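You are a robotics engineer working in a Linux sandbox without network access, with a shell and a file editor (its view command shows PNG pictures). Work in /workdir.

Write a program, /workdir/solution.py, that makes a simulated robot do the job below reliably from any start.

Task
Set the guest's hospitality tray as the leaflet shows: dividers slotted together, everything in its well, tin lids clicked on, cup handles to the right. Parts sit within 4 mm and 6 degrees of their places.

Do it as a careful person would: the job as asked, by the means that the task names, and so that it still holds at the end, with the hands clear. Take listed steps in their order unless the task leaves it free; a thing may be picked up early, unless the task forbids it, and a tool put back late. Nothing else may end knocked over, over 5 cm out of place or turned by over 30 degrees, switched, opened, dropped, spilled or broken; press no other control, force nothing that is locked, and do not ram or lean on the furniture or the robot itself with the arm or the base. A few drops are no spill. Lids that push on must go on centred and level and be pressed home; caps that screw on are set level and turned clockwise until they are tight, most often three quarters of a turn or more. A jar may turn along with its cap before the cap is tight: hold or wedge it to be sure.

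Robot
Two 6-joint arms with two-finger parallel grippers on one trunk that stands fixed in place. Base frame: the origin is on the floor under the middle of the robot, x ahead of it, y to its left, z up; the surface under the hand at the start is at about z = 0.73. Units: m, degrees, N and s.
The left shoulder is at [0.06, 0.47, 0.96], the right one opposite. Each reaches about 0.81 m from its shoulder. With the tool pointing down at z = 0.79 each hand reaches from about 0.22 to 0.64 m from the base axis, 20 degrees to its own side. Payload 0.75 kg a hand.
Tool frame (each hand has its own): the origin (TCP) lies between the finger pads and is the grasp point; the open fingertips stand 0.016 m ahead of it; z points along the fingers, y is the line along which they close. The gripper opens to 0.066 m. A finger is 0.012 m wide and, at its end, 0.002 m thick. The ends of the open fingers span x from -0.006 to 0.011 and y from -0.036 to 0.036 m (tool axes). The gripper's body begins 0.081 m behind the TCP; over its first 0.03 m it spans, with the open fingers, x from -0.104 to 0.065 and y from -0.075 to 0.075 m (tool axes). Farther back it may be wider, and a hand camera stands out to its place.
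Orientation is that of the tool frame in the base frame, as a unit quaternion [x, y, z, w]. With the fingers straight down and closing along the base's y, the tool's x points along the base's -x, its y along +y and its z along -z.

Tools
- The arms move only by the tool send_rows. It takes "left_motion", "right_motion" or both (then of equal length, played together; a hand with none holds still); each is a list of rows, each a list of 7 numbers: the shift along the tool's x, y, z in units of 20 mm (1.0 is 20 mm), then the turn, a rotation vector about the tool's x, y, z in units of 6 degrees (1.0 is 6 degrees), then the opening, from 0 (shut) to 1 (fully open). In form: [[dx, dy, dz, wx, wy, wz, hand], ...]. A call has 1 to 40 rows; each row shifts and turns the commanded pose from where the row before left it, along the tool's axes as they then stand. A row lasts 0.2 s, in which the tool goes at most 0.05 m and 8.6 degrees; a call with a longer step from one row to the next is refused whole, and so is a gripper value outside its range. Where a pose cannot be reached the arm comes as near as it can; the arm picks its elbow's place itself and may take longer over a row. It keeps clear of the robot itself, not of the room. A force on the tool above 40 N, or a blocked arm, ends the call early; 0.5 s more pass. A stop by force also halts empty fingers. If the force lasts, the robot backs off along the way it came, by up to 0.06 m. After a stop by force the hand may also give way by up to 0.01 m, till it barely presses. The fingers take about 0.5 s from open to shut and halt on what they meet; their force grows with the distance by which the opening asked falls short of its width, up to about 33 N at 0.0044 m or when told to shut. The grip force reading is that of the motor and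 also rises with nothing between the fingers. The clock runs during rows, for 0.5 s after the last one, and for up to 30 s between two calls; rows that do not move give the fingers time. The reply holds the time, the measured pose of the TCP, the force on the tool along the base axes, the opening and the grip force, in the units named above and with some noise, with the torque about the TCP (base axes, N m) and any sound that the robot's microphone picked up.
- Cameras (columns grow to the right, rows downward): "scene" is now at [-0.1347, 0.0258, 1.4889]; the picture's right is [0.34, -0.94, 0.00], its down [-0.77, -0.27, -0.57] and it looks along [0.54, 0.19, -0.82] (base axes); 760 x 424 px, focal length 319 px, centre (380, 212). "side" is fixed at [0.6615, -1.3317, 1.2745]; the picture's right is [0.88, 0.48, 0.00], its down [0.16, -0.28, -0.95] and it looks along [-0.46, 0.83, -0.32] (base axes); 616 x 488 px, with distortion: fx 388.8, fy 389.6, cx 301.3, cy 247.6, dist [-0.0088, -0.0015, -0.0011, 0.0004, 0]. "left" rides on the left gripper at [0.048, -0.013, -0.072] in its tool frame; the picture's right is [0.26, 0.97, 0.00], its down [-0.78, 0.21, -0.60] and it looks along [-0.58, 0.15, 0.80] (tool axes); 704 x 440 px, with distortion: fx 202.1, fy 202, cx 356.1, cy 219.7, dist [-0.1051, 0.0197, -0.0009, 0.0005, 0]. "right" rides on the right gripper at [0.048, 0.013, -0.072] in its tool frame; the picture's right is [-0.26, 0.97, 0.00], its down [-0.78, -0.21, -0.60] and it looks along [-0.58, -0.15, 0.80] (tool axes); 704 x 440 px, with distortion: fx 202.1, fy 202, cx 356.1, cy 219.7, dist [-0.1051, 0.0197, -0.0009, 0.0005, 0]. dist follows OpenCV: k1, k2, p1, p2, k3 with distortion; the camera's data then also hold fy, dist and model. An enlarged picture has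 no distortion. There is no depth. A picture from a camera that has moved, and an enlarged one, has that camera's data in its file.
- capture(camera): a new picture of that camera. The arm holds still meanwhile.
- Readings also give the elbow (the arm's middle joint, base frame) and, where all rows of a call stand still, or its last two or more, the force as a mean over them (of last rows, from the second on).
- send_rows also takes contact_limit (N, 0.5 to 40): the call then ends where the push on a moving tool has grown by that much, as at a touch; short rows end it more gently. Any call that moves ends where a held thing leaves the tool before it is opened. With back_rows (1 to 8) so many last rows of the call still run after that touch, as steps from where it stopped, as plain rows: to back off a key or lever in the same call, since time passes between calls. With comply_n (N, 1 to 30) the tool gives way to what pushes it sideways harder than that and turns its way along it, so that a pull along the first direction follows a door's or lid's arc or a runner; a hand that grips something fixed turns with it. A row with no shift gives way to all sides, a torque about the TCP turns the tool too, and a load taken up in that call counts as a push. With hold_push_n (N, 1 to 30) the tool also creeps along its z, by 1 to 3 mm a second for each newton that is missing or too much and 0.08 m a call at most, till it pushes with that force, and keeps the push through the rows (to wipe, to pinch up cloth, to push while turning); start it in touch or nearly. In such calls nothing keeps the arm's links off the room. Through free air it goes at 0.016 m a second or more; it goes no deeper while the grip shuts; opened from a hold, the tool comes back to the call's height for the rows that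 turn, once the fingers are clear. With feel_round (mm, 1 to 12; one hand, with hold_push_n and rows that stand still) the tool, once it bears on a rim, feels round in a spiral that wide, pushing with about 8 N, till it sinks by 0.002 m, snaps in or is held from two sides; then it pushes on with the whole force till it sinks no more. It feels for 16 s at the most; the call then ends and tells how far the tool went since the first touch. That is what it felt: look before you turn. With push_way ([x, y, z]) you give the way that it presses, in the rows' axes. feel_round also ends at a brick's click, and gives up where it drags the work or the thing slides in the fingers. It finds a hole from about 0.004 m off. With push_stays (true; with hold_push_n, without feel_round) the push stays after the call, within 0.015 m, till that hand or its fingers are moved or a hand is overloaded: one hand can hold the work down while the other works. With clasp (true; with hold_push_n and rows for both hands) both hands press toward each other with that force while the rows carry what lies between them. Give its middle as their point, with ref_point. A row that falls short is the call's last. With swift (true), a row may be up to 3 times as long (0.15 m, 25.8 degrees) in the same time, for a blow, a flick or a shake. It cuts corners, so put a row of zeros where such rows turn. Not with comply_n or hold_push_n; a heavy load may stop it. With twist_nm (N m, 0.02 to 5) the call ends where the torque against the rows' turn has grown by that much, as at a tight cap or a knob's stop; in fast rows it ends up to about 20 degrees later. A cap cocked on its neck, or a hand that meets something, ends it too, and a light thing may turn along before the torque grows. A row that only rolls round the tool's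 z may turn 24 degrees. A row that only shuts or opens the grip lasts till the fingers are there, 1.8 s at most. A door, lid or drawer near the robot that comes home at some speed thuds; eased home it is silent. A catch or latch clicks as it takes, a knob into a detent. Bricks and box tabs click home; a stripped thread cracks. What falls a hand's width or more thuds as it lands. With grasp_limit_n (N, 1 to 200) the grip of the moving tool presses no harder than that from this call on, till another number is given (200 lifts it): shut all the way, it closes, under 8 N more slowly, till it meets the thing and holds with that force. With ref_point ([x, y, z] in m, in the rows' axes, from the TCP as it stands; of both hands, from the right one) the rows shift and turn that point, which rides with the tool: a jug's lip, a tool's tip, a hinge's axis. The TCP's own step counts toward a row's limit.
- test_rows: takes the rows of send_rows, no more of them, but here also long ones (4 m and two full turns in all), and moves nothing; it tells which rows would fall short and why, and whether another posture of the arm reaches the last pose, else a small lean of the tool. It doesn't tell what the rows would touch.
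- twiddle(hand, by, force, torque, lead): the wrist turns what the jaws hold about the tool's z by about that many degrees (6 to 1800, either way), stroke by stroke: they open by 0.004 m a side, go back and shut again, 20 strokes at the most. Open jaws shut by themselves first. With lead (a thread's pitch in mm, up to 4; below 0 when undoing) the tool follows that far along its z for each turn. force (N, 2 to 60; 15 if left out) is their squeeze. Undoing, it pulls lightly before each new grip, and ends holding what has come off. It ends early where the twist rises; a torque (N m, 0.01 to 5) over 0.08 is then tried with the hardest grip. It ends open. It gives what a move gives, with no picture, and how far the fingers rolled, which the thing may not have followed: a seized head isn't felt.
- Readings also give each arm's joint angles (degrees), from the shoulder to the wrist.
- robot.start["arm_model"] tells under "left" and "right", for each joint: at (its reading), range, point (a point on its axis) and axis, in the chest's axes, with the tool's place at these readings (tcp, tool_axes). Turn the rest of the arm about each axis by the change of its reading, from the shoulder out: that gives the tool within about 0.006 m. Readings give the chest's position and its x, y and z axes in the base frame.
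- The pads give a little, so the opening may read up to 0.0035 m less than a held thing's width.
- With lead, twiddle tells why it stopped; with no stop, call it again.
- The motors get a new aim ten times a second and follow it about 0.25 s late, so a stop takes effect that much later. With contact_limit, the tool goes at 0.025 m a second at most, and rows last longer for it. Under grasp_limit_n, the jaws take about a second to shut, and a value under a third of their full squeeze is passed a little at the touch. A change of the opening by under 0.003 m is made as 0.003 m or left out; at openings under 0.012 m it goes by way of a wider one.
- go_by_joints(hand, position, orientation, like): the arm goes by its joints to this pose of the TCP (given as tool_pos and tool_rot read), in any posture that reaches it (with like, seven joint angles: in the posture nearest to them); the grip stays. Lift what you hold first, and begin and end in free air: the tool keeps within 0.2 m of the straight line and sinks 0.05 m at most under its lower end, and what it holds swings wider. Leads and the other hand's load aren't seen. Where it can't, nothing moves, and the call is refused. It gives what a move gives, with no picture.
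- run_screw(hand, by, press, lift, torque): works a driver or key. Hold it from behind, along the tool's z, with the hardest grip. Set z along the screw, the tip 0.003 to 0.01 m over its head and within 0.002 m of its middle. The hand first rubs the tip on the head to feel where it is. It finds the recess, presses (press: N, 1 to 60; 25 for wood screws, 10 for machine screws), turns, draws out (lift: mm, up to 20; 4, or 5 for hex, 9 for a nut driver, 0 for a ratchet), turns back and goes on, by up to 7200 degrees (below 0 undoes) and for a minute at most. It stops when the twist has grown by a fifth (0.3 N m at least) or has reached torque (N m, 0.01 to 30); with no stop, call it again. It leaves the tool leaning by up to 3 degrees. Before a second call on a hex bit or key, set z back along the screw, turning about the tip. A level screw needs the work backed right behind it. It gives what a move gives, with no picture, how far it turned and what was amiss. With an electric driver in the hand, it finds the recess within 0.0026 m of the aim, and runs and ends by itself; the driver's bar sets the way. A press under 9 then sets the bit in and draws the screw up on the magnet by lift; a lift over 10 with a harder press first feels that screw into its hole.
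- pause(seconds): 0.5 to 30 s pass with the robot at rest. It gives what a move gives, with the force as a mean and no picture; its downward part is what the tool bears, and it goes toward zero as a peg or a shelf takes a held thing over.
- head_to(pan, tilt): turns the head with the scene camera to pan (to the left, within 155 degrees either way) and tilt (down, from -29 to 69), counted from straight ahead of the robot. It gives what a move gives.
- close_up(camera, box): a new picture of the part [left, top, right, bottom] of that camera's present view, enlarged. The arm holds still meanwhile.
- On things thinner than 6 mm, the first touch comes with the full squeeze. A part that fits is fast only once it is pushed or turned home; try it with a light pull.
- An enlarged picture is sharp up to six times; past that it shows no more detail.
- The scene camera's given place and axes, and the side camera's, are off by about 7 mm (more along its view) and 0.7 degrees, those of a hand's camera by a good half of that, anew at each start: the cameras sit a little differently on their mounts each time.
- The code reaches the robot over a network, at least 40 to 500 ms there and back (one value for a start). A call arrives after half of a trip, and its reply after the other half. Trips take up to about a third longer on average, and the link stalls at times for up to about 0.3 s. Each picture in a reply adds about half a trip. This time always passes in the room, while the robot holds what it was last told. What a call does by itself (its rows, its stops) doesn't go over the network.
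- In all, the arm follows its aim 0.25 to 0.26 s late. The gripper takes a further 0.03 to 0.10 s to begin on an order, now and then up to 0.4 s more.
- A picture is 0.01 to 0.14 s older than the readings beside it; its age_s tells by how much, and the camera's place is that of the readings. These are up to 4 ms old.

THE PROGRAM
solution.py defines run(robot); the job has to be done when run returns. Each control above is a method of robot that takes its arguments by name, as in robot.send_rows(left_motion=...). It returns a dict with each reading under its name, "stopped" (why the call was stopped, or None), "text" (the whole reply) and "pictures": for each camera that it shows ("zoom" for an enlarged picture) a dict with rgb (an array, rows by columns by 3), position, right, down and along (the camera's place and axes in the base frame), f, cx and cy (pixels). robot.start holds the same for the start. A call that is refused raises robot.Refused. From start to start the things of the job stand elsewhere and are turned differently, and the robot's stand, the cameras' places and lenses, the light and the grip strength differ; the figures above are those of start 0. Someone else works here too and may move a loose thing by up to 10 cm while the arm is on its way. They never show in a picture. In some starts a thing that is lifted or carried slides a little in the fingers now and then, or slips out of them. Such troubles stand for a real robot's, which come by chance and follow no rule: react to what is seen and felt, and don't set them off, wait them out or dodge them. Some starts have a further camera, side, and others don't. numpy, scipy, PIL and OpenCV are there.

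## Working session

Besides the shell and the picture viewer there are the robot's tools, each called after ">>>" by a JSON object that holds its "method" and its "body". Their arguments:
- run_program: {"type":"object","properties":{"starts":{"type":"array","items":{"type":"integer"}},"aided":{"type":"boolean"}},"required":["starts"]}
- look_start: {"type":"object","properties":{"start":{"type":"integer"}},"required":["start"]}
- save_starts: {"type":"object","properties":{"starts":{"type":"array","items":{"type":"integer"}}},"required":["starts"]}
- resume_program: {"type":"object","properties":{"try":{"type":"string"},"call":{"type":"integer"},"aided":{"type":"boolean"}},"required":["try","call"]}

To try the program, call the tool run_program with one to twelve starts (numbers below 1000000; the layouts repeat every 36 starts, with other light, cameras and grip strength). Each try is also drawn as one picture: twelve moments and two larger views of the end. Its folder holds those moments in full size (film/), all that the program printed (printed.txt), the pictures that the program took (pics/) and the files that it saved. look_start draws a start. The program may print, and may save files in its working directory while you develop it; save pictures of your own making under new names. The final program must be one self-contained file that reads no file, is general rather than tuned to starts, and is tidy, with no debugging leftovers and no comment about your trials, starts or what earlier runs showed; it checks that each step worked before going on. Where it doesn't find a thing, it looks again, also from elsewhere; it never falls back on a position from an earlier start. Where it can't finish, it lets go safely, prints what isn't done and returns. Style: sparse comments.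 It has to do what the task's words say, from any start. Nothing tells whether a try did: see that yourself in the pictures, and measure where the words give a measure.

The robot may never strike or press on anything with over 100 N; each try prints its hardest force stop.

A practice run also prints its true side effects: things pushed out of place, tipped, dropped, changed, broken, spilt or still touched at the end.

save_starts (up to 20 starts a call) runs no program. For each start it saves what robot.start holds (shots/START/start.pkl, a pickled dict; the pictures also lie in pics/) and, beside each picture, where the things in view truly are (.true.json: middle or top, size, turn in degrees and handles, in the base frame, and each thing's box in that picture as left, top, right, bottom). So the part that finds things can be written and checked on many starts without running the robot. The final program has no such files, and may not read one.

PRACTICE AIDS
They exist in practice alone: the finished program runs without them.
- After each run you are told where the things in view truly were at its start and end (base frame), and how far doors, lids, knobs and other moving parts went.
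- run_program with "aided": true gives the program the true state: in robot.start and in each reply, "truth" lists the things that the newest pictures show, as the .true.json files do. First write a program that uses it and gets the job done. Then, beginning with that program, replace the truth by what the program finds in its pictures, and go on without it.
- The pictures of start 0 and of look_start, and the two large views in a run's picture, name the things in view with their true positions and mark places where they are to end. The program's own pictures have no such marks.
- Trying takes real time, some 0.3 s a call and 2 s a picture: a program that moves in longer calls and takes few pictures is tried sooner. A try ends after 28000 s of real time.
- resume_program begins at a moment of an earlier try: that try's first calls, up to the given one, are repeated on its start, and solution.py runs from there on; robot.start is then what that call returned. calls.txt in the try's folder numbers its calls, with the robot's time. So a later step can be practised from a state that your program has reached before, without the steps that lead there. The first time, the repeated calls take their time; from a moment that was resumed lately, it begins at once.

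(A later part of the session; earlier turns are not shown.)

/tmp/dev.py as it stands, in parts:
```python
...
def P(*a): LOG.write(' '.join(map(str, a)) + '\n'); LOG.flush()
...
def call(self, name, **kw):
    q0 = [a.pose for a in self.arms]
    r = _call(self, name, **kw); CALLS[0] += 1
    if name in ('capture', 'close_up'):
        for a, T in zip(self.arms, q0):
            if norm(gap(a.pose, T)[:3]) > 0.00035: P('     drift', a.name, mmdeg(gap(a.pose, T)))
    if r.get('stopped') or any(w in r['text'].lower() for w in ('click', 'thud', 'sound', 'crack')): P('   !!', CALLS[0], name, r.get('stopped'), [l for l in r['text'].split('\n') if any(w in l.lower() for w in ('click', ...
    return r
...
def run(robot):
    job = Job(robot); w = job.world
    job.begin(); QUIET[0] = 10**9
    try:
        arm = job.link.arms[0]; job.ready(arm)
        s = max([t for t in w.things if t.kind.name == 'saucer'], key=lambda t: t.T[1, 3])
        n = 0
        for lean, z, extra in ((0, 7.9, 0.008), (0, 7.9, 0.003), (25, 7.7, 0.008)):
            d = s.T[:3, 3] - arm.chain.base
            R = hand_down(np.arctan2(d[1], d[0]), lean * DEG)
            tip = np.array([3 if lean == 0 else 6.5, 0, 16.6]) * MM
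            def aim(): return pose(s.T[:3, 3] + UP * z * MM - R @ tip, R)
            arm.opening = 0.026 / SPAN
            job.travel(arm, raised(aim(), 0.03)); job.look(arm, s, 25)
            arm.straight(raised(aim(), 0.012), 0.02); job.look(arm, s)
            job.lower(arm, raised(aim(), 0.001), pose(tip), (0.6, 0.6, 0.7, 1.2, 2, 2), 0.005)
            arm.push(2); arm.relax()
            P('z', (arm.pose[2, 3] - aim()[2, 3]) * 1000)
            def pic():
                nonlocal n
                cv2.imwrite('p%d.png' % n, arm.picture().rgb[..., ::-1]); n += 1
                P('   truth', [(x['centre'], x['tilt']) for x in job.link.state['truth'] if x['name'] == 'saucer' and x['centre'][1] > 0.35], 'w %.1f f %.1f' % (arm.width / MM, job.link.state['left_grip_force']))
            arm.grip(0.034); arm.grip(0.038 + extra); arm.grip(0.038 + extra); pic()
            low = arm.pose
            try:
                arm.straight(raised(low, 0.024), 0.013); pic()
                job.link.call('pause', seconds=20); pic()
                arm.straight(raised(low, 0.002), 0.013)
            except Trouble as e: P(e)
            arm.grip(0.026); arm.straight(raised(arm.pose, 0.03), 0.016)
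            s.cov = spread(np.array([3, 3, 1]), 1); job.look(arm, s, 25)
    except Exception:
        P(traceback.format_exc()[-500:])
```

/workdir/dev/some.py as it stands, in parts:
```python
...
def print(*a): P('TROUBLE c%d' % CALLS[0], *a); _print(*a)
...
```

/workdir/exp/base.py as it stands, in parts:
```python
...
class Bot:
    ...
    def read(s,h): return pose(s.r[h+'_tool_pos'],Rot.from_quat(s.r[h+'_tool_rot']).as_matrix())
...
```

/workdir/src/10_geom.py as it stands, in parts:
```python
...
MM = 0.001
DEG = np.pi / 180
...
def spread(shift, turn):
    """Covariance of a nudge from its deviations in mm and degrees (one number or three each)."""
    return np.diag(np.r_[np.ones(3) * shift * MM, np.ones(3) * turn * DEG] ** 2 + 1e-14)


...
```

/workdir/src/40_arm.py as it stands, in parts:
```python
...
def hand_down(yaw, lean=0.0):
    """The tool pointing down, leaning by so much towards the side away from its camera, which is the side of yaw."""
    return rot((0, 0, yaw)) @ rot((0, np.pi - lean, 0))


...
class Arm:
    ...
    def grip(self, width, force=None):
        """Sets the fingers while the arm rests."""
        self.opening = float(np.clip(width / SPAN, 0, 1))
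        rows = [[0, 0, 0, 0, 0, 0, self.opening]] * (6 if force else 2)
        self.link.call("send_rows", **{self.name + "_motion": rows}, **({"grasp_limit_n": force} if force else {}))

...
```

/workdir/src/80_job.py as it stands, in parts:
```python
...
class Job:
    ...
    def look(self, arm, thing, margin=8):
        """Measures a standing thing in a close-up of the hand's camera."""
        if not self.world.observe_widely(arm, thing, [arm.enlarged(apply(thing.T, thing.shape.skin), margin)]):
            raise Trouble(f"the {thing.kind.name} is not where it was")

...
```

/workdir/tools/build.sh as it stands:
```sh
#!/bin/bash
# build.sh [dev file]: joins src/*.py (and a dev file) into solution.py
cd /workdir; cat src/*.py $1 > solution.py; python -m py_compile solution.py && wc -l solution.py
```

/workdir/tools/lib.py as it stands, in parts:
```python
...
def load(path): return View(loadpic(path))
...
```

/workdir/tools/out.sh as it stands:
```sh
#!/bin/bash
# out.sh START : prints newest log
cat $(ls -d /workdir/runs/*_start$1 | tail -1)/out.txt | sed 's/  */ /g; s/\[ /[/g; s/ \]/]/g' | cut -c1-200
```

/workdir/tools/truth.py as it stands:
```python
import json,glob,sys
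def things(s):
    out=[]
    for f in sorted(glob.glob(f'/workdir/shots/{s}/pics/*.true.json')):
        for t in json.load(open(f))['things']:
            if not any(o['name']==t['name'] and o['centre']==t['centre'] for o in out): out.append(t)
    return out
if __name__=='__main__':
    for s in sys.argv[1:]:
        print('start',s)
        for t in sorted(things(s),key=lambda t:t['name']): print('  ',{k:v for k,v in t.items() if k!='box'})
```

>>> {"method": "run_program", "body": {"starts": [9], "aided": true}}

```text
start 9: the program ran to its end; ended at 107 s after 59 calls; force stops 0; side effects: welcome saucer2 is still touched; picture: runs/025_start9/film.png
truly, at the start (base frame, m): hospitality tray middle [0.352, -0.043, 0.743], turned -91.0 degrees; long divider middle [0.523, -0.04, 0.751], turned -85.0 degrees; short divider middle [0.363, -0.257, 0.751], turned 0.0 degrees; strong coffee capsule middle [0.323, -0.324, 0.744], turned 48.0 degrees; strong coffee capsule middle [0.315, -0.427, 0.744], turned 104.0 degrees; mild coffee capsule middle [0.698, -0.316, 0.744], turned 174.0 degrees; mild coffee capsule middle [0.58, -0.278, 0.744], turned 13.0 degrees; milk portion middle [0.606, -0.439, 0.743], turned 122.0 degrees; milk portion middle [0.654, -0.247, 0.743], turned 121.0 degrees; green tea tin middle [0.52, -0.392, 0.76], turned -86.0 degrees; breakfast tea tin middle [0.486, -0.318, 0.76], turned -79.0 degrees; sugar bowl middle [0.646, 0.352, 0.753], turned -106.0 degrees; sugar bowl lid middle [0.528, 0.444, 0.744], turned -52.0 degrees; saucer middle [0.284, 0.263, 0.74], turned -83.0 degrees; coffee cup middle [0.43, 0.196, 0.758], turned -2.0 degrees; saucer middle [0.293, 0.412, 0.74], turned 64.0 degrees
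truly, at the end (base frame, m): hospitality tray middle [0.352, -0.043, 0.743], turned -91.0 degrees; long divider middle [0.523, -0.04, 0.751], turned -85.0 degrees; short divider middle [0.363, -0.257, 0.751], turned 0.0 degrees; strong coffee capsule middle [0.323, -0.324, 0.744], turned 48.0 degrees; strong coffee capsule middle [0.315, -0.427, 0.744], turned 104.0 degrees; mild coffee capsule middle [0.698, -0.316, 0.744], turned 174.0 degrees; mild coffee capsule middle [0.58, -0.278, 0.744], turned 13.0 degrees; milk portion middle [0.606, -0.439, 0.743], turned 122.0 degrees; milk portion middle [0.654, -0.247, 0.743], turned 121.0 degrees; green tea tin middle [0.52, -0.392, 0.76], turned -86.0 degrees; breakfast tea tin middle [0.486, -0.318, 0.76], turned -79.0 degrees; sugar bowl middle [0.646, 0.352, 0.753], turned -106.0 degrees; sugar bowl lid middle [0.528, 0.444, 0.744], turned -52.0 degrees; saucer middle [0.284, 0.263, 0.74], turned -83.0 degrees; coffee cup middle [0.43, 0.196, 0.758], turned -2.0 degrees; saucer middle [0.296, 0.405, 0.773], turned 63.0 degrees
```

```bash
cd /workdir; tools/out.sh 9 | grep -v "straight\|travel\|lower\| fit.* m0.[789]\| fit.* m1" | cut -c1-130;  cd runs/025_start9; python -c "
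import cv2,numpy as np,glob
I=[cv2.imread(f)[40:400,130:580] for f in sorted(glob.glob('p?.png'))]
I+=[I[0]*0]*(-len(I)%3)
cv2.imwrite('/workdir/view/a.png',np.vstack([np.hstack(I[i:i+3]) for i in range(0,len(I),3)]))"
```

```text
 push c39 2 at [298.2 413.76 754.69] F [0.6 -0.4 3.8]
z 0.17855787420884006
 grip c41 w 34.1 f 0.1
 grip c42 w 39.4 f 0.0
 grip c43 w 39.4 f 0.0
 truth [([0.293, 0.411, 0.74], 1)] w 39.4 f 0.0
 truth [([0.293, 0.412, 0.764], 1)] w 39.4 f 0.2
 truth [([0.291, 0.413, 0.765], 1)] w 39.4 f 0.1
 grip c55 w 26.9 f 2.5
Traceback (most recent call last):
 File "solution.py", line 2002, in run
 s.cov = spread(np.array([3, 3, 1]), 1); job.look(arm, s, 25)
 ~~~~~~~~^^^^^^^^^^^^
 File "solution.py", line 1684, in look
 raise Trouble(f"the {thing.kind.name} is not where it was")
<run_path>.Trouble: the saucer is not where it was
```

```bash
cd /workdir/runs/025_start9; ls pics | tail -8; python -c "
import cv2,numpy as np,glob
I=[cv2.imread(f)[40:400,130:580] for f in sorted(glob.glob('p?.png'))]
Z=sorted(glob.glob('pics/*zoom.png'))
Z=[cv2.resize(cv2.imread(f),(675,422)) for f in Z[-2:]]
cv2.imwrite('/workdir/view/a.png',np.vstack([np.hstack(I),np.hstack(Z)]))"
```

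```text
053_left.json
053_left.png
059_left.json
059_left.png
062_left.json
062_left.png
071_zoom.json
071_zoom.png
```

View /workdir/view/a.png

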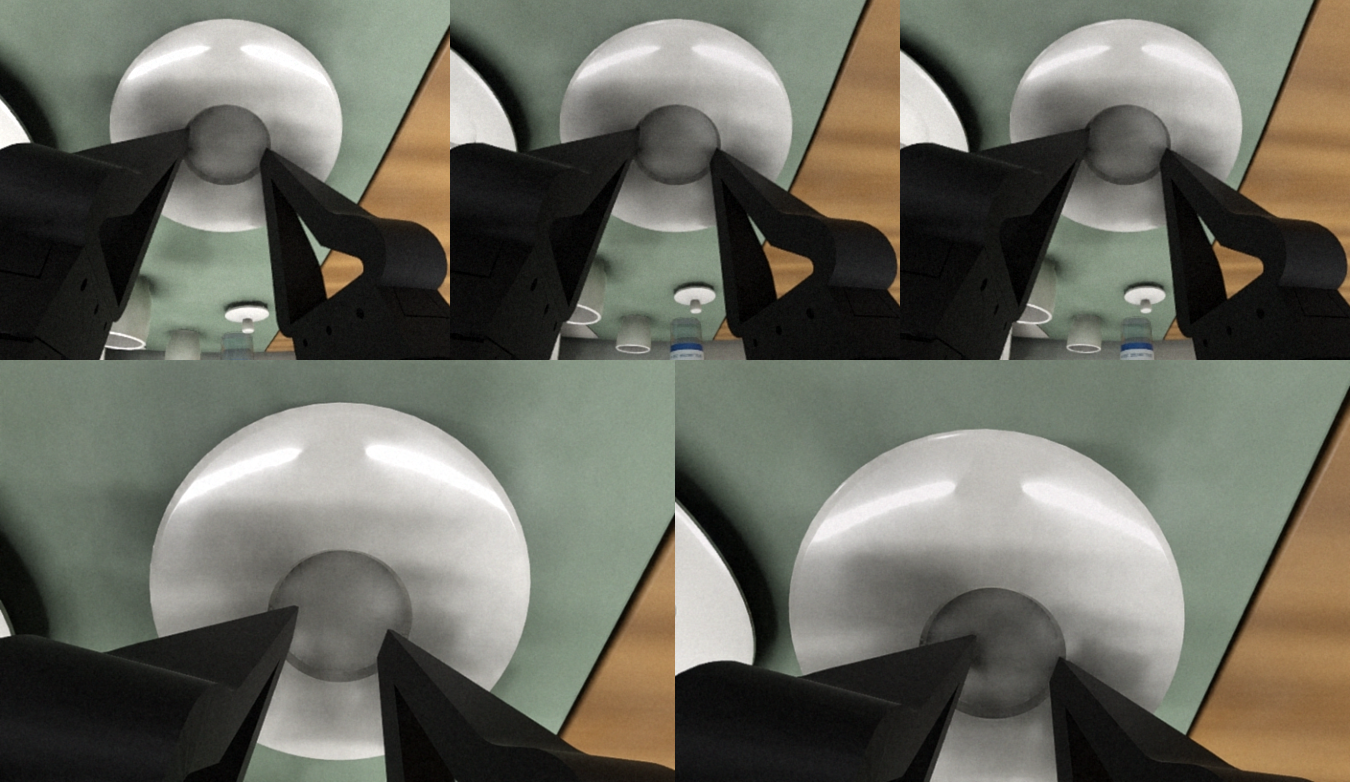

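```bash
cd /workdir; python - <<'E'
s=open('dev/saucer.py').read()
s=s.replace("for lean, z, extra in ((0, 7.9, 0.008), (0, 7.9, 0.003), (25, 7.7, 0.008)):","for lean, z, extra in ((0, 7.9, -0.001), (0, 7.9, 0), (0, 7.9, 0.001), (25, 7.7, 0.001), (0, 7.9, 0.002), (25, 7.7, 0.003), (0, 7.9, 0.0035)):")
s=s.replace("arm.grip(0.034); arm.grip(0.038 + extra); arm.grip(0.038 + extra); pic()","P('TRY', lean, z, extra); arm.grip(0.032); arm.grip(0.038 + extra); P('w %.1f' % (arm.width / MM))")
s=s.replace("job.link.call('pause', seconds=20); pic()","")
s=s.replace("s.cov = spread(np.array([3, 3, 1]), 1); job.look(arm, s, 25)","pic(); s.cov = spread(np.array([3, 3, 1]), 1); job.look(arm, s, 25)")
open('dev/saucer.py','w').write(s)
E
(cat dev/common.py dev/saucer.py) > /tmp/dev.py; tools/build.sh /tmp/dev.py
```

```text
2004 solution.py
```

>>> {"method": "run_program", "body": {"starts": [9], "aided": true}}

```text
start 9: the program ran to its end; ended at 143 s after 115 calls; force stops 0; side effects: none; picture: runs/026_start9/film.png
truly, at the start (base frame, m): hospitality tray middle [0.352, -0.043, 0.743], turned -91.0 degrees; long divider middle [0.523, -0.04, 0.751], turned -85.0 degrees; short divider middle [0.363, -0.257, 0.751], turned 0.0 degrees; strong coffee capsule middle [0.323, -0.324, 0.744], turned 48.0 degrees; strong coffee capsule middle [0.315, -0.427, 0.744], turned 104.0 degrees; mild coffee capsule middle [0.698, -0.316, 0.744], turned 174.0 degrees; mild coffee capsule middle [0.58, -0.278, 0.744], turned 13.0 degrees; milk portion middle [0.606, -0.439, 0.743], turned 122.0 degrees; milk portion middle [0.654, -0.247, 0.743], turned 121.0 degrees; green tea tin middle [0.52, -0.392, 0.76], turned -86.0 degrees; breakfast tea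 tin middle [0.486, -0.318, 0.76], turned -79.0 degrees; sugar bowl middle [0.646, 0.352, 0.753], turned -106.0 degrees; sugar bowl lid middle [0.528, 0.444, 0.744], turned -52.0 degrees; saucer middle [0.284, 0.263, 0.74], turned -83.0 degrees; coffee cup middle [0.43, 0.196, 0.758], turned -2.0 degrees; saucer middle [0.293, 0.412, 0.74], turned 64.0 degrees
truly, at the end (base frame, m): hospitality tray middle [0.352, -0.043, 0.743], turned -91.0 degrees; long divider middle [0.523, -0.04, 0.751], turned -85.0 degrees; short divider middle [0.363, -0.257, 0.751], turned 0.0 degrees; strong coffee capsule middle [0.323, -0.324, 0.744], turned 48.0 degrees; strong coffee capsule middle [0.315, -0.427, 0.744], turned 104.0 degrees; mild coffee capsule middle [0.698, -0.316, 0.744], turned 174.0 degrees; mild coffee capsule middle [0.58, -0.278, 0.744], turned 13.0 degrees; milk portion middle [0.606, -0.439, 0.743], turned 122.0 degrees; milk portion middle [0.654, -0.247, 0.743], turned 121.0 degrees; green tea tin middle [0.52, -0.392, 0.76], turned -86.0 degrees; breakfast tea tin middle [0.486, -0.318, 0.76], turned -79.0 degrees; sugar bowl middle [0.646, 0.352, 0.753], turned -106.0 degrees; sugar bowl lid middle [0.528, 0.444, 0.744], turned -52.0 degrees; saucer middle [0.284, 0.263, 0.74], turned -83.0 degrees; coffee cup middle [0.43, 0.196, 0.758], turned -2.0 degrees; saucer middle [0.291, 0.412, 0.74], turned 63.0 degrees
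```

```bash
cd /workdir; tools/out.sh 9 | grep -v "straight\|travel\|lower\|grip\|push\| fit.* m0.[789]\| fit.* m1" | cut -c1-130
```

```text
z 0.3200967416425726
TRY 0 7.9 -0.001
w 37.0
 truth [([0.293, 0.412, 0.74], 0)] w 37.0 f 0.1
 truth [([0.293, 0.412, 0.74], 0)] w 25.9 f 0.1
z -0.43067676889863016
TRY 0 7.9 0
w 36.7
 truth [([0.292, 0.412, 0.74], 0)] w 37.9 f 0.1
 truth [([0.292, 0.412, 0.74], 0)] w 25.9 f 0.0
z -0.5341849864156645
TRY 0 7.9 0.001
w 37.7
 truth [([0.291, 0.412, 0.74], 0)] w 38.9 f 0.1
 truth [([0.291, 0.412, 0.74], 0)] w 25.9 f 0.1
avel(arm, raised(aim(), 0.03)); job.look(arm, s, 25)
 ~~~~~~~~~~^^^^^^^^^^^^^^^^^^^^^^^^^^
 File "solution.py", line 1931, in g
 r = f(self, *a, **k); after(self, r, *a, **k); return r
 arm.sweep(route(arm, T, self.world.obstacles(), load))
 ~~~~~^^^^^^^^^^^^^^^^^^^^^^^^^^^^^^^^^^^^^^
 File "solution.py", line 1399, in route
 raise Trouble(f"the {arm.name} arm has no free way")
<run_path>.Trouble: the left arm has no free way
```

```bash
cd /workdir; python - <<'E'
s=open('dev/saucer.py').read()
s=s.replace("((0, 7.9, -0.001), (0, 7.9, 0), (0, 7.9, 0.001), (25, 7.7, 0.001), (0, 7.9, 0.002), (25, 7.7, 0.003), (0, 7.9, 0.0035))","((0, 7.9, 0.002), (0, 7.9, 0.003), (25, 7.7, 0.003), (40, 7.7, 0.004), (0, 7.9, 0.0045))")
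s=s.replace("hand_down(np.arctan2(d[1], d[0]), lean * DEG)","hand_down(np.arctan2(d[1], d[0]) + (0 if lean == 0 else -1.4), lean * DEG)")
s=s.replace("arm.grip(0.038 + extra); P(","arm.grip(0.038 + extra); arm.grip(0.038 + extra); P(")
s=s.replace("s = max([t for t in w.things if t.kind.name == 'saucer'], key=lambda t: t.T[1, 3])","s = min([t for t in w.things if t.kind.name == 'saucer'], key=lambda t: t.T[1, 3])").replace("x['centre'][1] > 0.35","x['centre'][1] < 0.35")
open('dev/saucer.py','w').write(s)
E
(cat dev/common.py dev/saucer.py) > /tmp/dev.py; tools/build.sh /tmp/dev.py; python tools/truth.py 2>&1 | head -5; python - <<'E'
import json,glob
for s in range(36):
    t=json.load(open(glob.glob(f'/workdir/shots/{s}/pics/*scene.true.json')[0])); t=t if isinstance(t,list) else t.get('things',t)
    import numpy as np
    print(s,[(round(float(np.hypot(x['centre'][0]-0.06,x['centre'][1]-0.47)),2)) for x in t if x['name']=='saucer'],end='; ')
E
```

```text
2004 solution.py
0 [0.31, 0.3]; 1 [0.33, 0.31]; 2 [0.34, 0.28]; 3 [0.36, 0.38]; 4 [0.36, 0.29]; 5 [0.33, 0.28]; 6 [0.34, 0.27]; 7 [0.34, 0.7]; 8 [0.33, 0.32]; 9 [0.3, 0.24]; 10 [0.33, 0.35]; 11 [0.33, 0.31]; 12 [0.31, 0.28]; 13 [0.3, 0.19]; 14 [0.27, 0.31]; 15 [0.34, 0.29]; 16 [0.39, 0.28]; 17 [0.35, 0.31]; 18 [0.35, 0.34]; 19 [0.3, 0.29]; 20 [0.39, 0.31]; 21 [0.31, 0.19]; 22 [0.31, 0.38]; 23 [0.4, 0.33]; 24 [0.35, 0.3]; 25 [0.39, 0.29]; 26 [0.33, 0.28]; 27 [0.33, 0.27]; 28 [0.34, 0.27]; 29 [0.29, 0.26]; 30 [0.38, 0.28]; 31 [0.4, 0.28]; 32 [0.38, 0.32]; 33 [0.31, 0.29]; 34 [0.35, 0.34]; 35 [0.38, 0.35]; 
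```

>>> {"method": "run_program", "body": {"starts": [9], "aided": true}}

```text
start 9: the program ran to its end; ended at 220 s after 172 calls; force stops 0; side effects: none; picture: runs/027_start9/film.png
truly, at the start (base frame, m): hospitality tray middle [0.352, -0.043, 0.743], turned -91.0 degrees; long divider middle [0.523, -0.04, 0.751], turned -85.0 degrees; short divider middle [0.363, -0.257, 0.751], turned 0.0 degrees; strong coffee capsule middle [0.323, -0.324, 0.744], turned 48.0 degrees; strong coffee capsule middle [0.315, -0.427, 0.744], turned 104.0 degrees; mild coffee capsule middle [0.698, -0.316, 0.744], turned 174.0 degrees; mild coffee capsule middle [0.58, -0.278, 0.744], turned 13.0 degrees; milk portion middle [0.606, -0.439, 0.743], turned 122.0 degrees; milk portion middle [0.654, -0.247, 0.743], turned 121.0 degrees; green tea tin middle [0.52, -0.392, 0.76], turned -86.0 degrees; breakfast tea tin middle [0.486, -0.318, 0.76], turned -79.0 degrees; sugar bowl middle [0.646, 0.352, 0.753], turned -106.0 degrees; sugar bowl lid middle [0.528, 0.444, 0.744], turned -52.0 degrees; saucer middle [0.284, 0.263, 0.74], turned -83.0 degrees; coffee cup middle [0.43, 0.196, 0.758], turned -2.0 degrees; saucer middle [0.293, 0.412, 0.74], turned 64.0 degrees
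truly, at the end (base frame, m): hospitality tray middle [0.352, -0.043, 0.743], turned -91.0 degrees; long divider middle [0.523, -0.04, 0.751], turned -85.0 degrees; short divider middle [0.363, -0.257, 0.751], turned 0.0 degrees; strong coffee capsule middle [0.323, -0.324, 0.744], turned 48.0 degrees; strong coffee capsule middle [0.315, -0.427, 0.744], turned 104.0 degrees; mild coffee capsule middle [0.698, -0.316, 0.744], turned 174.0 degrees; mild coffee capsule middle [0.58, -0.278, 0.744], turned 13.0 degrees; milk portion middle [0.606, -0.439, 0.743], turned 122.0 degrees; milk portion middle [0.654, -0.247, 0.743], turned 121.0 degrees; green tea tin middle [0.52, -0.392, 0.76], turned -86.0 degrees; breakfast tea tin middle [0.486, -0.318, 0.76], turned -79.0 degrees; sugar bowl middle [0.646, 0.352, 0.753], turned -106.0 degrees; sugar bowl lid middle [0.528, 0.444, 0.744], turned -52.0 degrees; saucer middle [0.284, 0.27, 0.74], turned -85.0 degrees; coffee cup middle [0.43, 0.196, 0.758], turned -2.0 degrees; saucer middle [0.293, 0.412, 0.74], turned 64.0 degrees
```

```bash
cd /workdir; tools/out.sh 9 | grep -v "straight\|travel\|lower\|grip\|push\| fit.* m0.[789]\| fit.* m1" | cut -c1-130
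```

```text
z -0.1856260700637824
TRY 0 7.9 0.002
w 38.2
 truth [([0.284, 0.262, 0.74], 0)] w 40.1 f 0.1
 truth [([0.284, 0.262, 0.74], 0)] w 25.9 f 0.0
z -0.3959892497198414
TRY 0 7.9 0.003
w 37.9
 truth [([0.283, 0.264, 0.764], 0)] w 37.9 f 0.0
 truth [([0.282, 0.266, 0.74], 0)] w 25.9 f 0.2
z -0.048767779153191526
TRY 25 7.7 0.003
w 37.9
 truth [([0.282, 0.267, 0.74], 0)] w 40.8 f 0.0
 truth [([0.282, 0.267, 0.74], 0)] w 25.9 f 0.0
z 1.1346354614854004
TRY 40 7.7 0.004
w 38.2
 truth [([0.283, 0.267, 0.74], 0)] w 41.8 f 0.0
 truth [([0.283, 0.267, 0.74], 0)] w 25.9 f 0.0
z -0.4816199218999895
TRY 0 7.9 0.0045
w 38.2
 truth [([0.284, 0.27, 0.74], 0)] w 42.0 f 0.0
 truth [([0.284, 0.27, 0.74], 0)] w 26.2 f 0.0
```

```bash
cd /workdir; cat exp/tfind.py | head -50; ls runs/*/pano.pkl | tr '\n' ' '; python - <<'E'
import pickle
s=pickle.load(open('shots/9/start.pkl','rb')); print(s['arm_model']['left']['range'])
E
```

```text
exec(open('tools/lib.py').read())
exec(open('tools/truth.py').read().split("if __name__")[0].replace('def things','def truth'))
import time; DEBUG=1
NAMES={'mild coffee capsule':'mild capsule','strong coffee capsule':'strong capsule','milk portion':'milk','green tea tin':'green tin','breakfast tea tin':'red tin','sugar bowl lid':'sugar lid','coffee cup':'cup','hospitality tray':'tray'}
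WANT=['mild capsule']*2+['strong capsule']*2+['milk']*2+['green tin','red tin','sugar bowl','green lid','red lid','sugar lid']+['saucer','cup','bottle']*2
ims=[]
for s in map(int,sys.argv[1:]):
    v=pano(s); t0=time.time()
    fit=find_tray(v,[]); print('start',s,'tray',fit.match,fit.count,fit.rms,mmdeg(gap(fit.T,flat(*fit.T[:2,3],0.73,yaw_of(fit.T)))),time.time()-t0)
    R=flat(0,0,0,yaw_of(fit.T))[:3,:3]@fit.T[:3,:3].T
    fix=pose(v.T[:3,3],R)@pose(-v.T[:3,3]); fix=raised(fix,TABLE-(fix@fit.T)[2,3]); v.T=fix@v.T
    th=[Thing(KINDS['tray'],fix@fit.T,None)]
    L=find_leaflet(v); print('leaf',L[:2,3],yaw_of(L)/DEG,time.time()-t0)
    th+=find_round(v,[KINDS[n] for n in WANT],th); print(time.time()-t0)
    for n in('long divider','short divider'):
        d=find_divider(KINDS[n],v,th)
        if d: th.append(d)
    print(time.time()-t0,len(th))
    tr=truth(s%36)
    for t in th:
        c=[o for o in tr if NAMES.get(o['name'],o['name'])==t.kind.name]
        o=min(c,key=lambda o:norm(o['centre'][:2]-t.T[:2,3])) if c else None
        e=colour_error(t,v,v.T,None) if t.kind.ring else 0
        print('  %-15s %.2f n%3d col %.2f'%(t.kind.name,getattr(t,'score',0),getattr(t,'count',0),e),t.T[:3,3].round(3),round(yaw_of(t.T)/DEG),o and (((t.T[:2,3]-o['centre'][:2])*1000).round(),o['yaw']))
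    im=overlay(v,[(t.shape,t.T,v.T,None) for t in th],k=1)
    for p in v.project(apply(L,[(0,-.21,0),(0,.21,0)])): cv2.circle(im,tuple(p.astype(int)),5,(255,0,255),-1)
    ims.append(im[:,450:2250])
show('a',grid(ims,1))
runs/011_start0/pano.pkl runs/011_start23/pano.pkl runs/011_start3/pano.pkl runs/011_start7/pano.pkl runs/012_start9/pano.pkl runs/013_start13/pano.pkl runs/013_start9/pano.pkl runs/014_start9/pano.pkl runs/015_start4/pano.pkl runs/015_start9/pano.pkl runs/018_start9/pano.pkl runs/019_start9/pano.pkl runs/020_start9/pano.pkl runs/021_start9/pano.pkl runs/022_start9/pano.pkl runs/024_start9/pano.pkl runs/025_start9/pano.pkl runs/026_start9/pano.pkl runs/027_start9/pano.pkl [[-175.0, 175.0], [-104.0, 70.0], [0.0, 0.0], [2.0, 178.0], [-175.0, 175.0], [-105.0, 126.0], [-175.0, 175.0]]
```

```bash
cd /workdir && ls && wc -l src/* && cat src/10_geom* src/20_view* && nproc && free -g
```

```text
__pycache__
dev
exp
pics
runs
shots
solution.py
src
start0
tools
view
   98 src/10_geom.py
  230 src/20_view.py
  240 src/30_shapes.py
   61 src/35_kinds.py
  387 src/40_arm.py
  229 src/50_find.py
  156 src/60_plan.py
  147 src/70_world.py
  335 src/80_job.py
 1883 total
import contextlib
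import copy

import cv2
import numpy as np
from scipy.linalg import block_diag
from scipy.spatial.transform import Rotation

MM = 0.001
DEG = np.pi / 180
UP = np.array([0.0, 0.0, 1.0])
TABLE = 0.73
MIDDLE = np.array([0.45, 0.0, TABLE])
SPAN = 0.066


def pose(p=(0, 0, 0), R=None):
    T = np.eye(4)
    T[:3, 3] = p
    if R is not None:
        T[:3, :3] = R
    return T


def rot(v):
    return cv2.Rodrigues(np.asarray(v, float))[0]


def rotvec(R):
    return Rotation.from_matrix(R).as_rotvec()


def flat(x, y, z, yaw=0.0):
    return pose((x, y, z), rot((0, 0, yaw)))


def inv(T):
    return pose(-T[:3, :3].T @ T[:3, 3], T[:3, :3].T)


def apply(T, P):
    return np.asarray(P, float) @ T[:3, :3].T + T[:3, 3]


def nudge(T, d):
    """T shifted by d[:3] and turned about its own origin by d[3:], both in the outer frame's axes."""
    return pose(T[:3, 3] + d[:3], rot(d[3:]) @ T[:3, :3])


def gap(A, B):
    """The nudge that takes B to A."""
    return np.r_[A[:3, 3] - B[:3, 3], rotvec(A[:3, :3] @ B[:3, :3].T)]


def raised(T, dz):
    return pose(T[:3, 3] + UP * dz, T[:3, :3])


def yaw_of(T):
    return np.arctan2(T[1, 0], T[0, 0])


def tilt_of(T):
    return np.arccos(np.clip(abs(T[2, 2]), 0, 1))


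def wrap(a, period=2 * np.pi):
    return (a + period / 2) % period - period / 2


def unit(v):
    v = np.asarray(v, float)
    return v / np.maximum(np.linalg.norm(v, axis=-1, keepdims=True), 1e-12)


def norm(v):
    return float(np.linalg.norm(v))


def skew(v):
    return np.array([[0, -v[2], v[1]], [v[2], 0, -v[0]], [-v[1], v[0], 0.0]])


def square(M):
    u, _, v = np.linalg.svd(M)
    return u @ v


def spread(shift, turn):
    """Covariance of a nudge from its deviations in mm and degrees (one number or three each)."""
    return np.diag(np.r_[np.ones(3) * shift * MM, np.ones(3) * turn * DEG] ** 2 + 1e-14)


def carry(lever):
    """Takes a nudge about one point to the same motion about a point that lies `lever` from it."""
    A = np.eye(6)
    A[:3, 3:] = -skew(lever)
    return A


class View:
    """A picture with its camera model and its edge images."""

    def __init__(self, pic):
        self.rgb = np.ascontiguousarray(pic["rgb"])
        self.h, self.w = self.rgb.shape[:2]
        self.f = np.array([pic["f"], pic.get("fy", pic["f"])], float)
        self.c = np.array([pic["cx"], pic["cy"]], float) - 0.5
        self.dist = np.array(pic["dist"], float) if pic.get("dist") is not None else None
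        self.told = pose(pic["position"], square(np.array([pic["right"], pic["down"], pic["along"]], float).T))
        self.T = self.told
        self.blind = np.zeros((self.h, self.w), np.uint8)
        self.grad = None
        self.maps = {}

    def pixels(self, P):
        """Points in the camera's frame to pixels."""
        z = np.maximum(P[..., 2:], 1e-3)
        xy = P[..., :2] / z
        if self.dist is not None:
            k1, k2, p1, p2, k3 = self.dist
            xy = xy * np.minimum(1, 3.2 / np.maximum(np.linalg.norm(xy, axis=-1, keepdims=True), 1e-9))
            x, y = xy[..., 0], xy[..., 1]
            r = x * x + y * y
            g = 1 + r * (k1 + r * (k2 + r * k3))
            xy = np.stack([x * g + 2 * p1 * x * y + p2 * (r + 2 * x * x), y * g + p1 * (r + 2 * y * y) + 2 * p2 * x * y], -1)
        return xy * self.f + self.c

    def project(self, P):
        return self.pixels(apply(inv(self.T), P))

    def rays(self, uv):
        """Pixels to directions in the camera's frame."""
        want = (np.asarray(uv, float) - self.c) / self.f
        d = np.concatenate([want, np.ones(want.shape[:-1] + (1,))], -1)
        if self.dist is not None:
            for _ in range(25):
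                d[..., :2] += 0.9 * (want - (self.pixels(d) - self.c) / self.f)
        return d

    def on_plane(self, uv, z):
        d = self.rays(uv) @ self.T[:3, :3].T
        return self.T[:3, 3] + d * ((z - self.T[2, 3]) / np.minimum(d[..., 2:], -1e-6))

    def inside(self, uv, margin=2):
        return (uv[..., 0] >= margin) & (uv[..., 0] < self.w - 1 - margin) & (uv[..., 1] >= margin) & (uv[..., 1] < self.h - 1 - margin)

    def clear(self, uv, mask=None, margin=3):
        """Which pixels are in the picture and not hidden."""
        ok = self.inside(uv, margin)
        u, v = np.where(ok[..., None], np.rint(uv), 0).astype(int).reshape(-1, 2).T
        return ok & ((self.blind if mask is None else mask)[v, u] == 0).reshape(ok.shape)

    def box(self, uv, margin, most=4.0):
        """The part of the picture to enlarge in order to see these pixels."""
        lo, hi = (np.clip(v, 0, (self.w, self.h)) for v in (uv.min(0) - margin, uv.max(0) + margin))
        size = np.array([self.w, self.h])
        half = size / 2 * np.clip(((hi - lo) / size).max(), 1 / most, 1)
        middle = np.clip((lo + hi) / 2, half, size - half)
        return [int(v) for v in (*(middle - half), *(middle + half))]

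    def part(self, P, margin):
        """The part of the picture around points given in the camera's frame."""
        uv = self.pixels(P)
        lo = np.clip(uv.min(0) - margin, 0, (self.w - 24, self.h - 24)).astype(int)
        hi = np.clip(uv.max(0) + margin, lo + 24, (self.w, self.h)).astype(int)
        part = copy.copy(self)
        part.rgb, part.blind = (np.ascontiguousarray(a[lo[1]:hi[1], lo[0]:hi[0]]) for a in (self.rgb, self.blind))
        part.c, (part.w, part.h), part.grad, part.maps = self.c - lo, hi - lo, None, {}
        return part

    def cover(self, mask, P, grow=0):
        """Paints the hull of points (camera frame) into a mask."""
        P = P[P[:, 2] > 0.004]
        if len(P) < 3:
            return
        hull = cv2.convexHull(np.clip(self.pixels(P), -4000, 4000).astype(np.int32))
        cv2.fillConvexPoly(mask, hull, 1)
        if grow > 0:
            cv2.polylines(mask, [hull], True, 1, 2 * int(grow) + 1)

    def gradients(self):
        if self.grad is None:
            x = np.sqrt(self.rgb.astype(np.float32) + 6) * 16
            mix = np.array([[0.33, 0.4, 0.27], [0.9, -0.9, 0], [0.4, 0.4, -0.8]], np.float32)
            x = cv2.GaussianBlur(cv2.transform(x, mix), (0, 0), 0.8)
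            self.grad = [cv2.Scharr(x, cv2.CV_32F, 1, 0, scale=1 / 32), cv2.Scharr(x, cv2.CV_32F, 0, 1, scale=1 / 32)]
            self.noise = max(0.35, float(np.median(np.linalg.norm(self.grad[0][::3, ::3], axis=-1))))
        return self.grad

    def edge_maps(self, blur):
        """How much of an edge there is near each pixel, for eight directions."""
        if 0 not in self.maps:
            gx, gy = self.gradients()
            xx, xy, yy = (cv2.GaussianBlur((a * b).sum(-1), (0, 0), 0.8) for a, b in ((gx, gx), (gx, gy), (gy, gy)))
            maps = []
            for a in np.arange(8) * np.pi / 8:
                c, s = np.float32(np.cos(a)), np.float32(np.sin(a))
                along = np.sqrt(np.maximum(c * c * xx + 2 * c * s * xy + s * s * yy, 0))
                across = np.sqrt(np.maximum(s * s * xx - 2 * c * s * xy + c * c * yy, 0))
                e = np.maximum(along - 1.7 * across - 0.5 * self.noise, 0)
                maps.append(e / (e + 2.0 * self.noise + 1.0))
            self.maps[0] = maps
        if blur not in self.maps:
            k = np.ones((2 * int(blur * 0.6) + 1,) * 2, np.uint8)
            self.maps[blur] = np.array([cv2.GaussianBlur(cv2.dilate(m, k), (0, 0), blur * 0.7) for m in self.maps[0]])
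        return self.maps[blur]

    def edges(self, uv, n, reach):
        """Offset along n from each pixel to the edge that best matches it, and that edge's weight."""
        gx, gy = self.gradients()
        s = np.arange(-reach - 0.5, reach + 0.6, 0.5)
        t = np.stack([-n[:, 1], n[:, 0]], -1)
        nx, ny = n[:, 0, None, None], n[:, 1, None, None]
        ax = ay = 0
        for k in (-1.3, 0, 1.3):
            at = (uv[:, None] + k * t[:, None] + s[None, :, None] * n[:, None]).astype(np.float32)
            ax = ax + cv2.remap(gx, at, None, cv2.INTER_CUBIC, borderMode=cv2.BORDER_REPLICATE) / 3
            ay = ay + cv2.remap(gy, at, None, cv2.INTER_CUBIC, borderMode=cv2.BORDER_REPLICATE) / 3
        e = np.linalg.norm(ax * nx + ay * ny, axis=-1)
        across = np.linalg.norm(ay * nx - ax * ny, axis=-1)[:, 1:-1]
        lo, mid, hi = e[:, :-2], e[:, 1:-1], e[:, 2:]
        peak = (mid >= lo) & (mid > hi) & (mid > 1.5 * self.noise) & (across < 0.55 * mid + 0.3 * self.noise)
        strength = mid / (mid + 3 * self.noise + 2)
        score = peak * strength ** 2 * np.exp(-(s[1:-1] / (0.8 * reach)) ** 2)
        i, j = np.arange(len(uv)), score.argmax(1)
        curve = np.minimum(lo[i, j] - 2 * mid[i, j] + hi[i, j], -1e-6)
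        offset = s[j + 1] + np.clip(0.25 * (lo[i, j] - hi[i, j]) / curve, -0.3, 0.3)
        return offset, (score[i, j] > 0) * strength[i, j]


class Fit:
    """Where a shape is, in a frame of the caller's choice, with its covariance and how well it matched."""

    def __init__(self, T, cov, info, match, count, rms):
        self.T, self.cov, self.info, self.match, self.count, self.rms = T, cov, info, match, count, rms

    def good(self, match=0.55, count=25):
        return self.match >= match and self.count >= count


def sample(shape, T, view, C, mask, step):
    """The visible edge points of a shape at T for a camera at C: pixels, normals, and their change with a nudge."""
    to_cam = inv(C) @ T
    P, t = shape.outline(inv(to_cam)[:3, 3], step)
    Pc = apply(to_cam, P)
    uv = view.pixels(Pc)
    ok = view.clear(uv, mask) & (Pc[:, 2] > 0.01)
    P, t, Pc, uv = P[ok], t[ok] @ to_cam[:3, :3].T, Pc[ok], uv[ok]
    D = np.stack([view.pixels(Pc + 1e-5 * C[k, :3]) - uv for k in range(3)], -1) / 1e-5
    d = unit(view.pixels(Pc + 1e-5 * t) - uv)
    J = np.concatenate([D, np.cross((P @ T[:3, :3].T)[:, None], D)], -1)
    return uv, np.stack([-d[:, 1], d[:, 0]], -1), J


def step_for(shape, T, view, C, pixels):
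    return max(0.4 * MM, pixels * max(norm(T[:3, 3] - C[:3, 3]), 0.07) / view.f[0], shape.size / 150)


def search(shape, T, cov, view, C, mask, keep=3):
    """Coarse search for the poses within cov that lie on most edges."""
    rng = np.random.default_rng(1)
    uv, n, J = sample(shape, T, view, C, mask, step_for(shape, T, view, C, 4))
    if len(uv) < 10:
        return [T]
    pick = rng.permutation(len(uv))[:220]
    uv, n, J = uv[pick], n[pick], J[pick]
    way = np.rint(np.arctan2(n[:, 1], n[:, 0]) / (np.pi / 8)).astype(int) % 8
    L = np.linalg.cholesky(cov)
    B = (J @ L).reshape(-1, 6)
    size, axes = np.linalg.eigh(B.T @ B / len(uv))
    size = np.sqrt(np.maximum(size, 1e-9))
    L, B = L @ axes, (B @ axes).astype(np.float32)

    def score(x, blur):
        p = uv.astype(np.float32) + (x.astype(np.float32) @ B.T).reshape(len(x), -1, 2) + 0.5
        u, v = np.clip(p[..., 0], 0, view.w - 1).astype(np.int32), np.clip(p[..., 1], 0, view.h - 1).astype(np.int32)
        return view.edge_maps(blur)[way, v, u].mean(1) - 0.006 * (x * x).sum(1)

    x = rng.normal(size=(3000, 6)) * np.where(size > 0.4 * size.max(), 1.4, 0.7)
    seeds = None
    for blur in [b for b in (8, 4, 2) if b < size.max() * 0.7] + [1]:
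        for _ in range(2):
            order = np.argsort(-score(x, blur))
            seeds = x[order[:1]]
            for i in order[1:400]:
                if len(seeds) < 12 and np.linalg.norm((seeds - x[i]) * size, axis=1).min() > 1.5 * blur:
                    seeds = np.vstack([seeds, x[i]])
            x = np.repeat(seeds, 1500 // len(seeds), 0)
            x = np.vstack([seeds, x + rng.normal(size=x.shape) * np.minimum(0.6 * blur / size, 0.6) * rng.random((len(x), 1))])
    far = [s for i, s in enumerate(seeds) if all(norm((s - o) * size) > 3 for o in seeds[:i])]
    return [nudge(T, L @ s) for s in far[:keep]]


def refine(shape, T, prior, cov, sights, reaches=(5, 3, 2, 2)):
    """Pulls a shape's edges onto those of one or more pictures; sights are (view, camera pose, mask)."""
    P = np.linalg.inv(cov)
    for reach in reaches:
        A, r, w = [], [], []
        for view, C, mask in sights:
            uv, n, J = sample(shape, T, view, C, mask, step_for(shape, T, view, C, 3))
            if len(uv):
                offset, weight = view.edges(uv, n, reach)
                A.append(np.einsum("ni,nij->nj", n, J))
                r.append(offset)
                w.append(weight)
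        if not A:
            return Fit(prior, cov, np.zeros((6, 6)), 0.0, 0, 9.0)
        A, r, w = np.vstack(A), np.concatenate(r), np.concatenate(w)
        # Neighbouring edge points share their errors, so many of them count for less than their number.
        worth = 1 / (0.25 * (2 + len(r) / 40))
        d, off = np.zeros(6), gap(T, prior)
        for scale in (0.6, 0.4, 0.3, 0.25, 0.25):
            k = w / (1 + ((r - A @ d) / (scale * reach)) ** 2) ** 2 * worth
            info = A.T @ (A * k[:, None])
            d = np.linalg.solve(info + P, A.T @ (k * r) - P @ off)
        T = nudge(T, d)
    left = np.abs(r - A @ d)
    hit = (w > 0) & (left < 1.0)
    rms = float(np.sqrt(np.mean(left[hit] ** 2))) if hit.any() else 9.0
    return Fit(T, np.linalg.inv(info + P), info, float(hit.mean()), int(hit.sum()), rms)


def locate(shape, prior, cov, sights, keep=3):
    """Search in the first picture, then refine in all."""
    P = np.linalg.inv(cov)
    fits = [refine(shape, T, prior, cov, sights) for T in search(shape, prior, cov, *sights[0], keep=keep)]
    return max(fits, key=lambda f: f.match - 0.003 * gap(f.T, prior) @ P @ gap(f.T, prior))
2
               total        used        free      shared  buff/cache   available
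Mem:               3           0           3           0           0           3
Swap:              0           0           0
```

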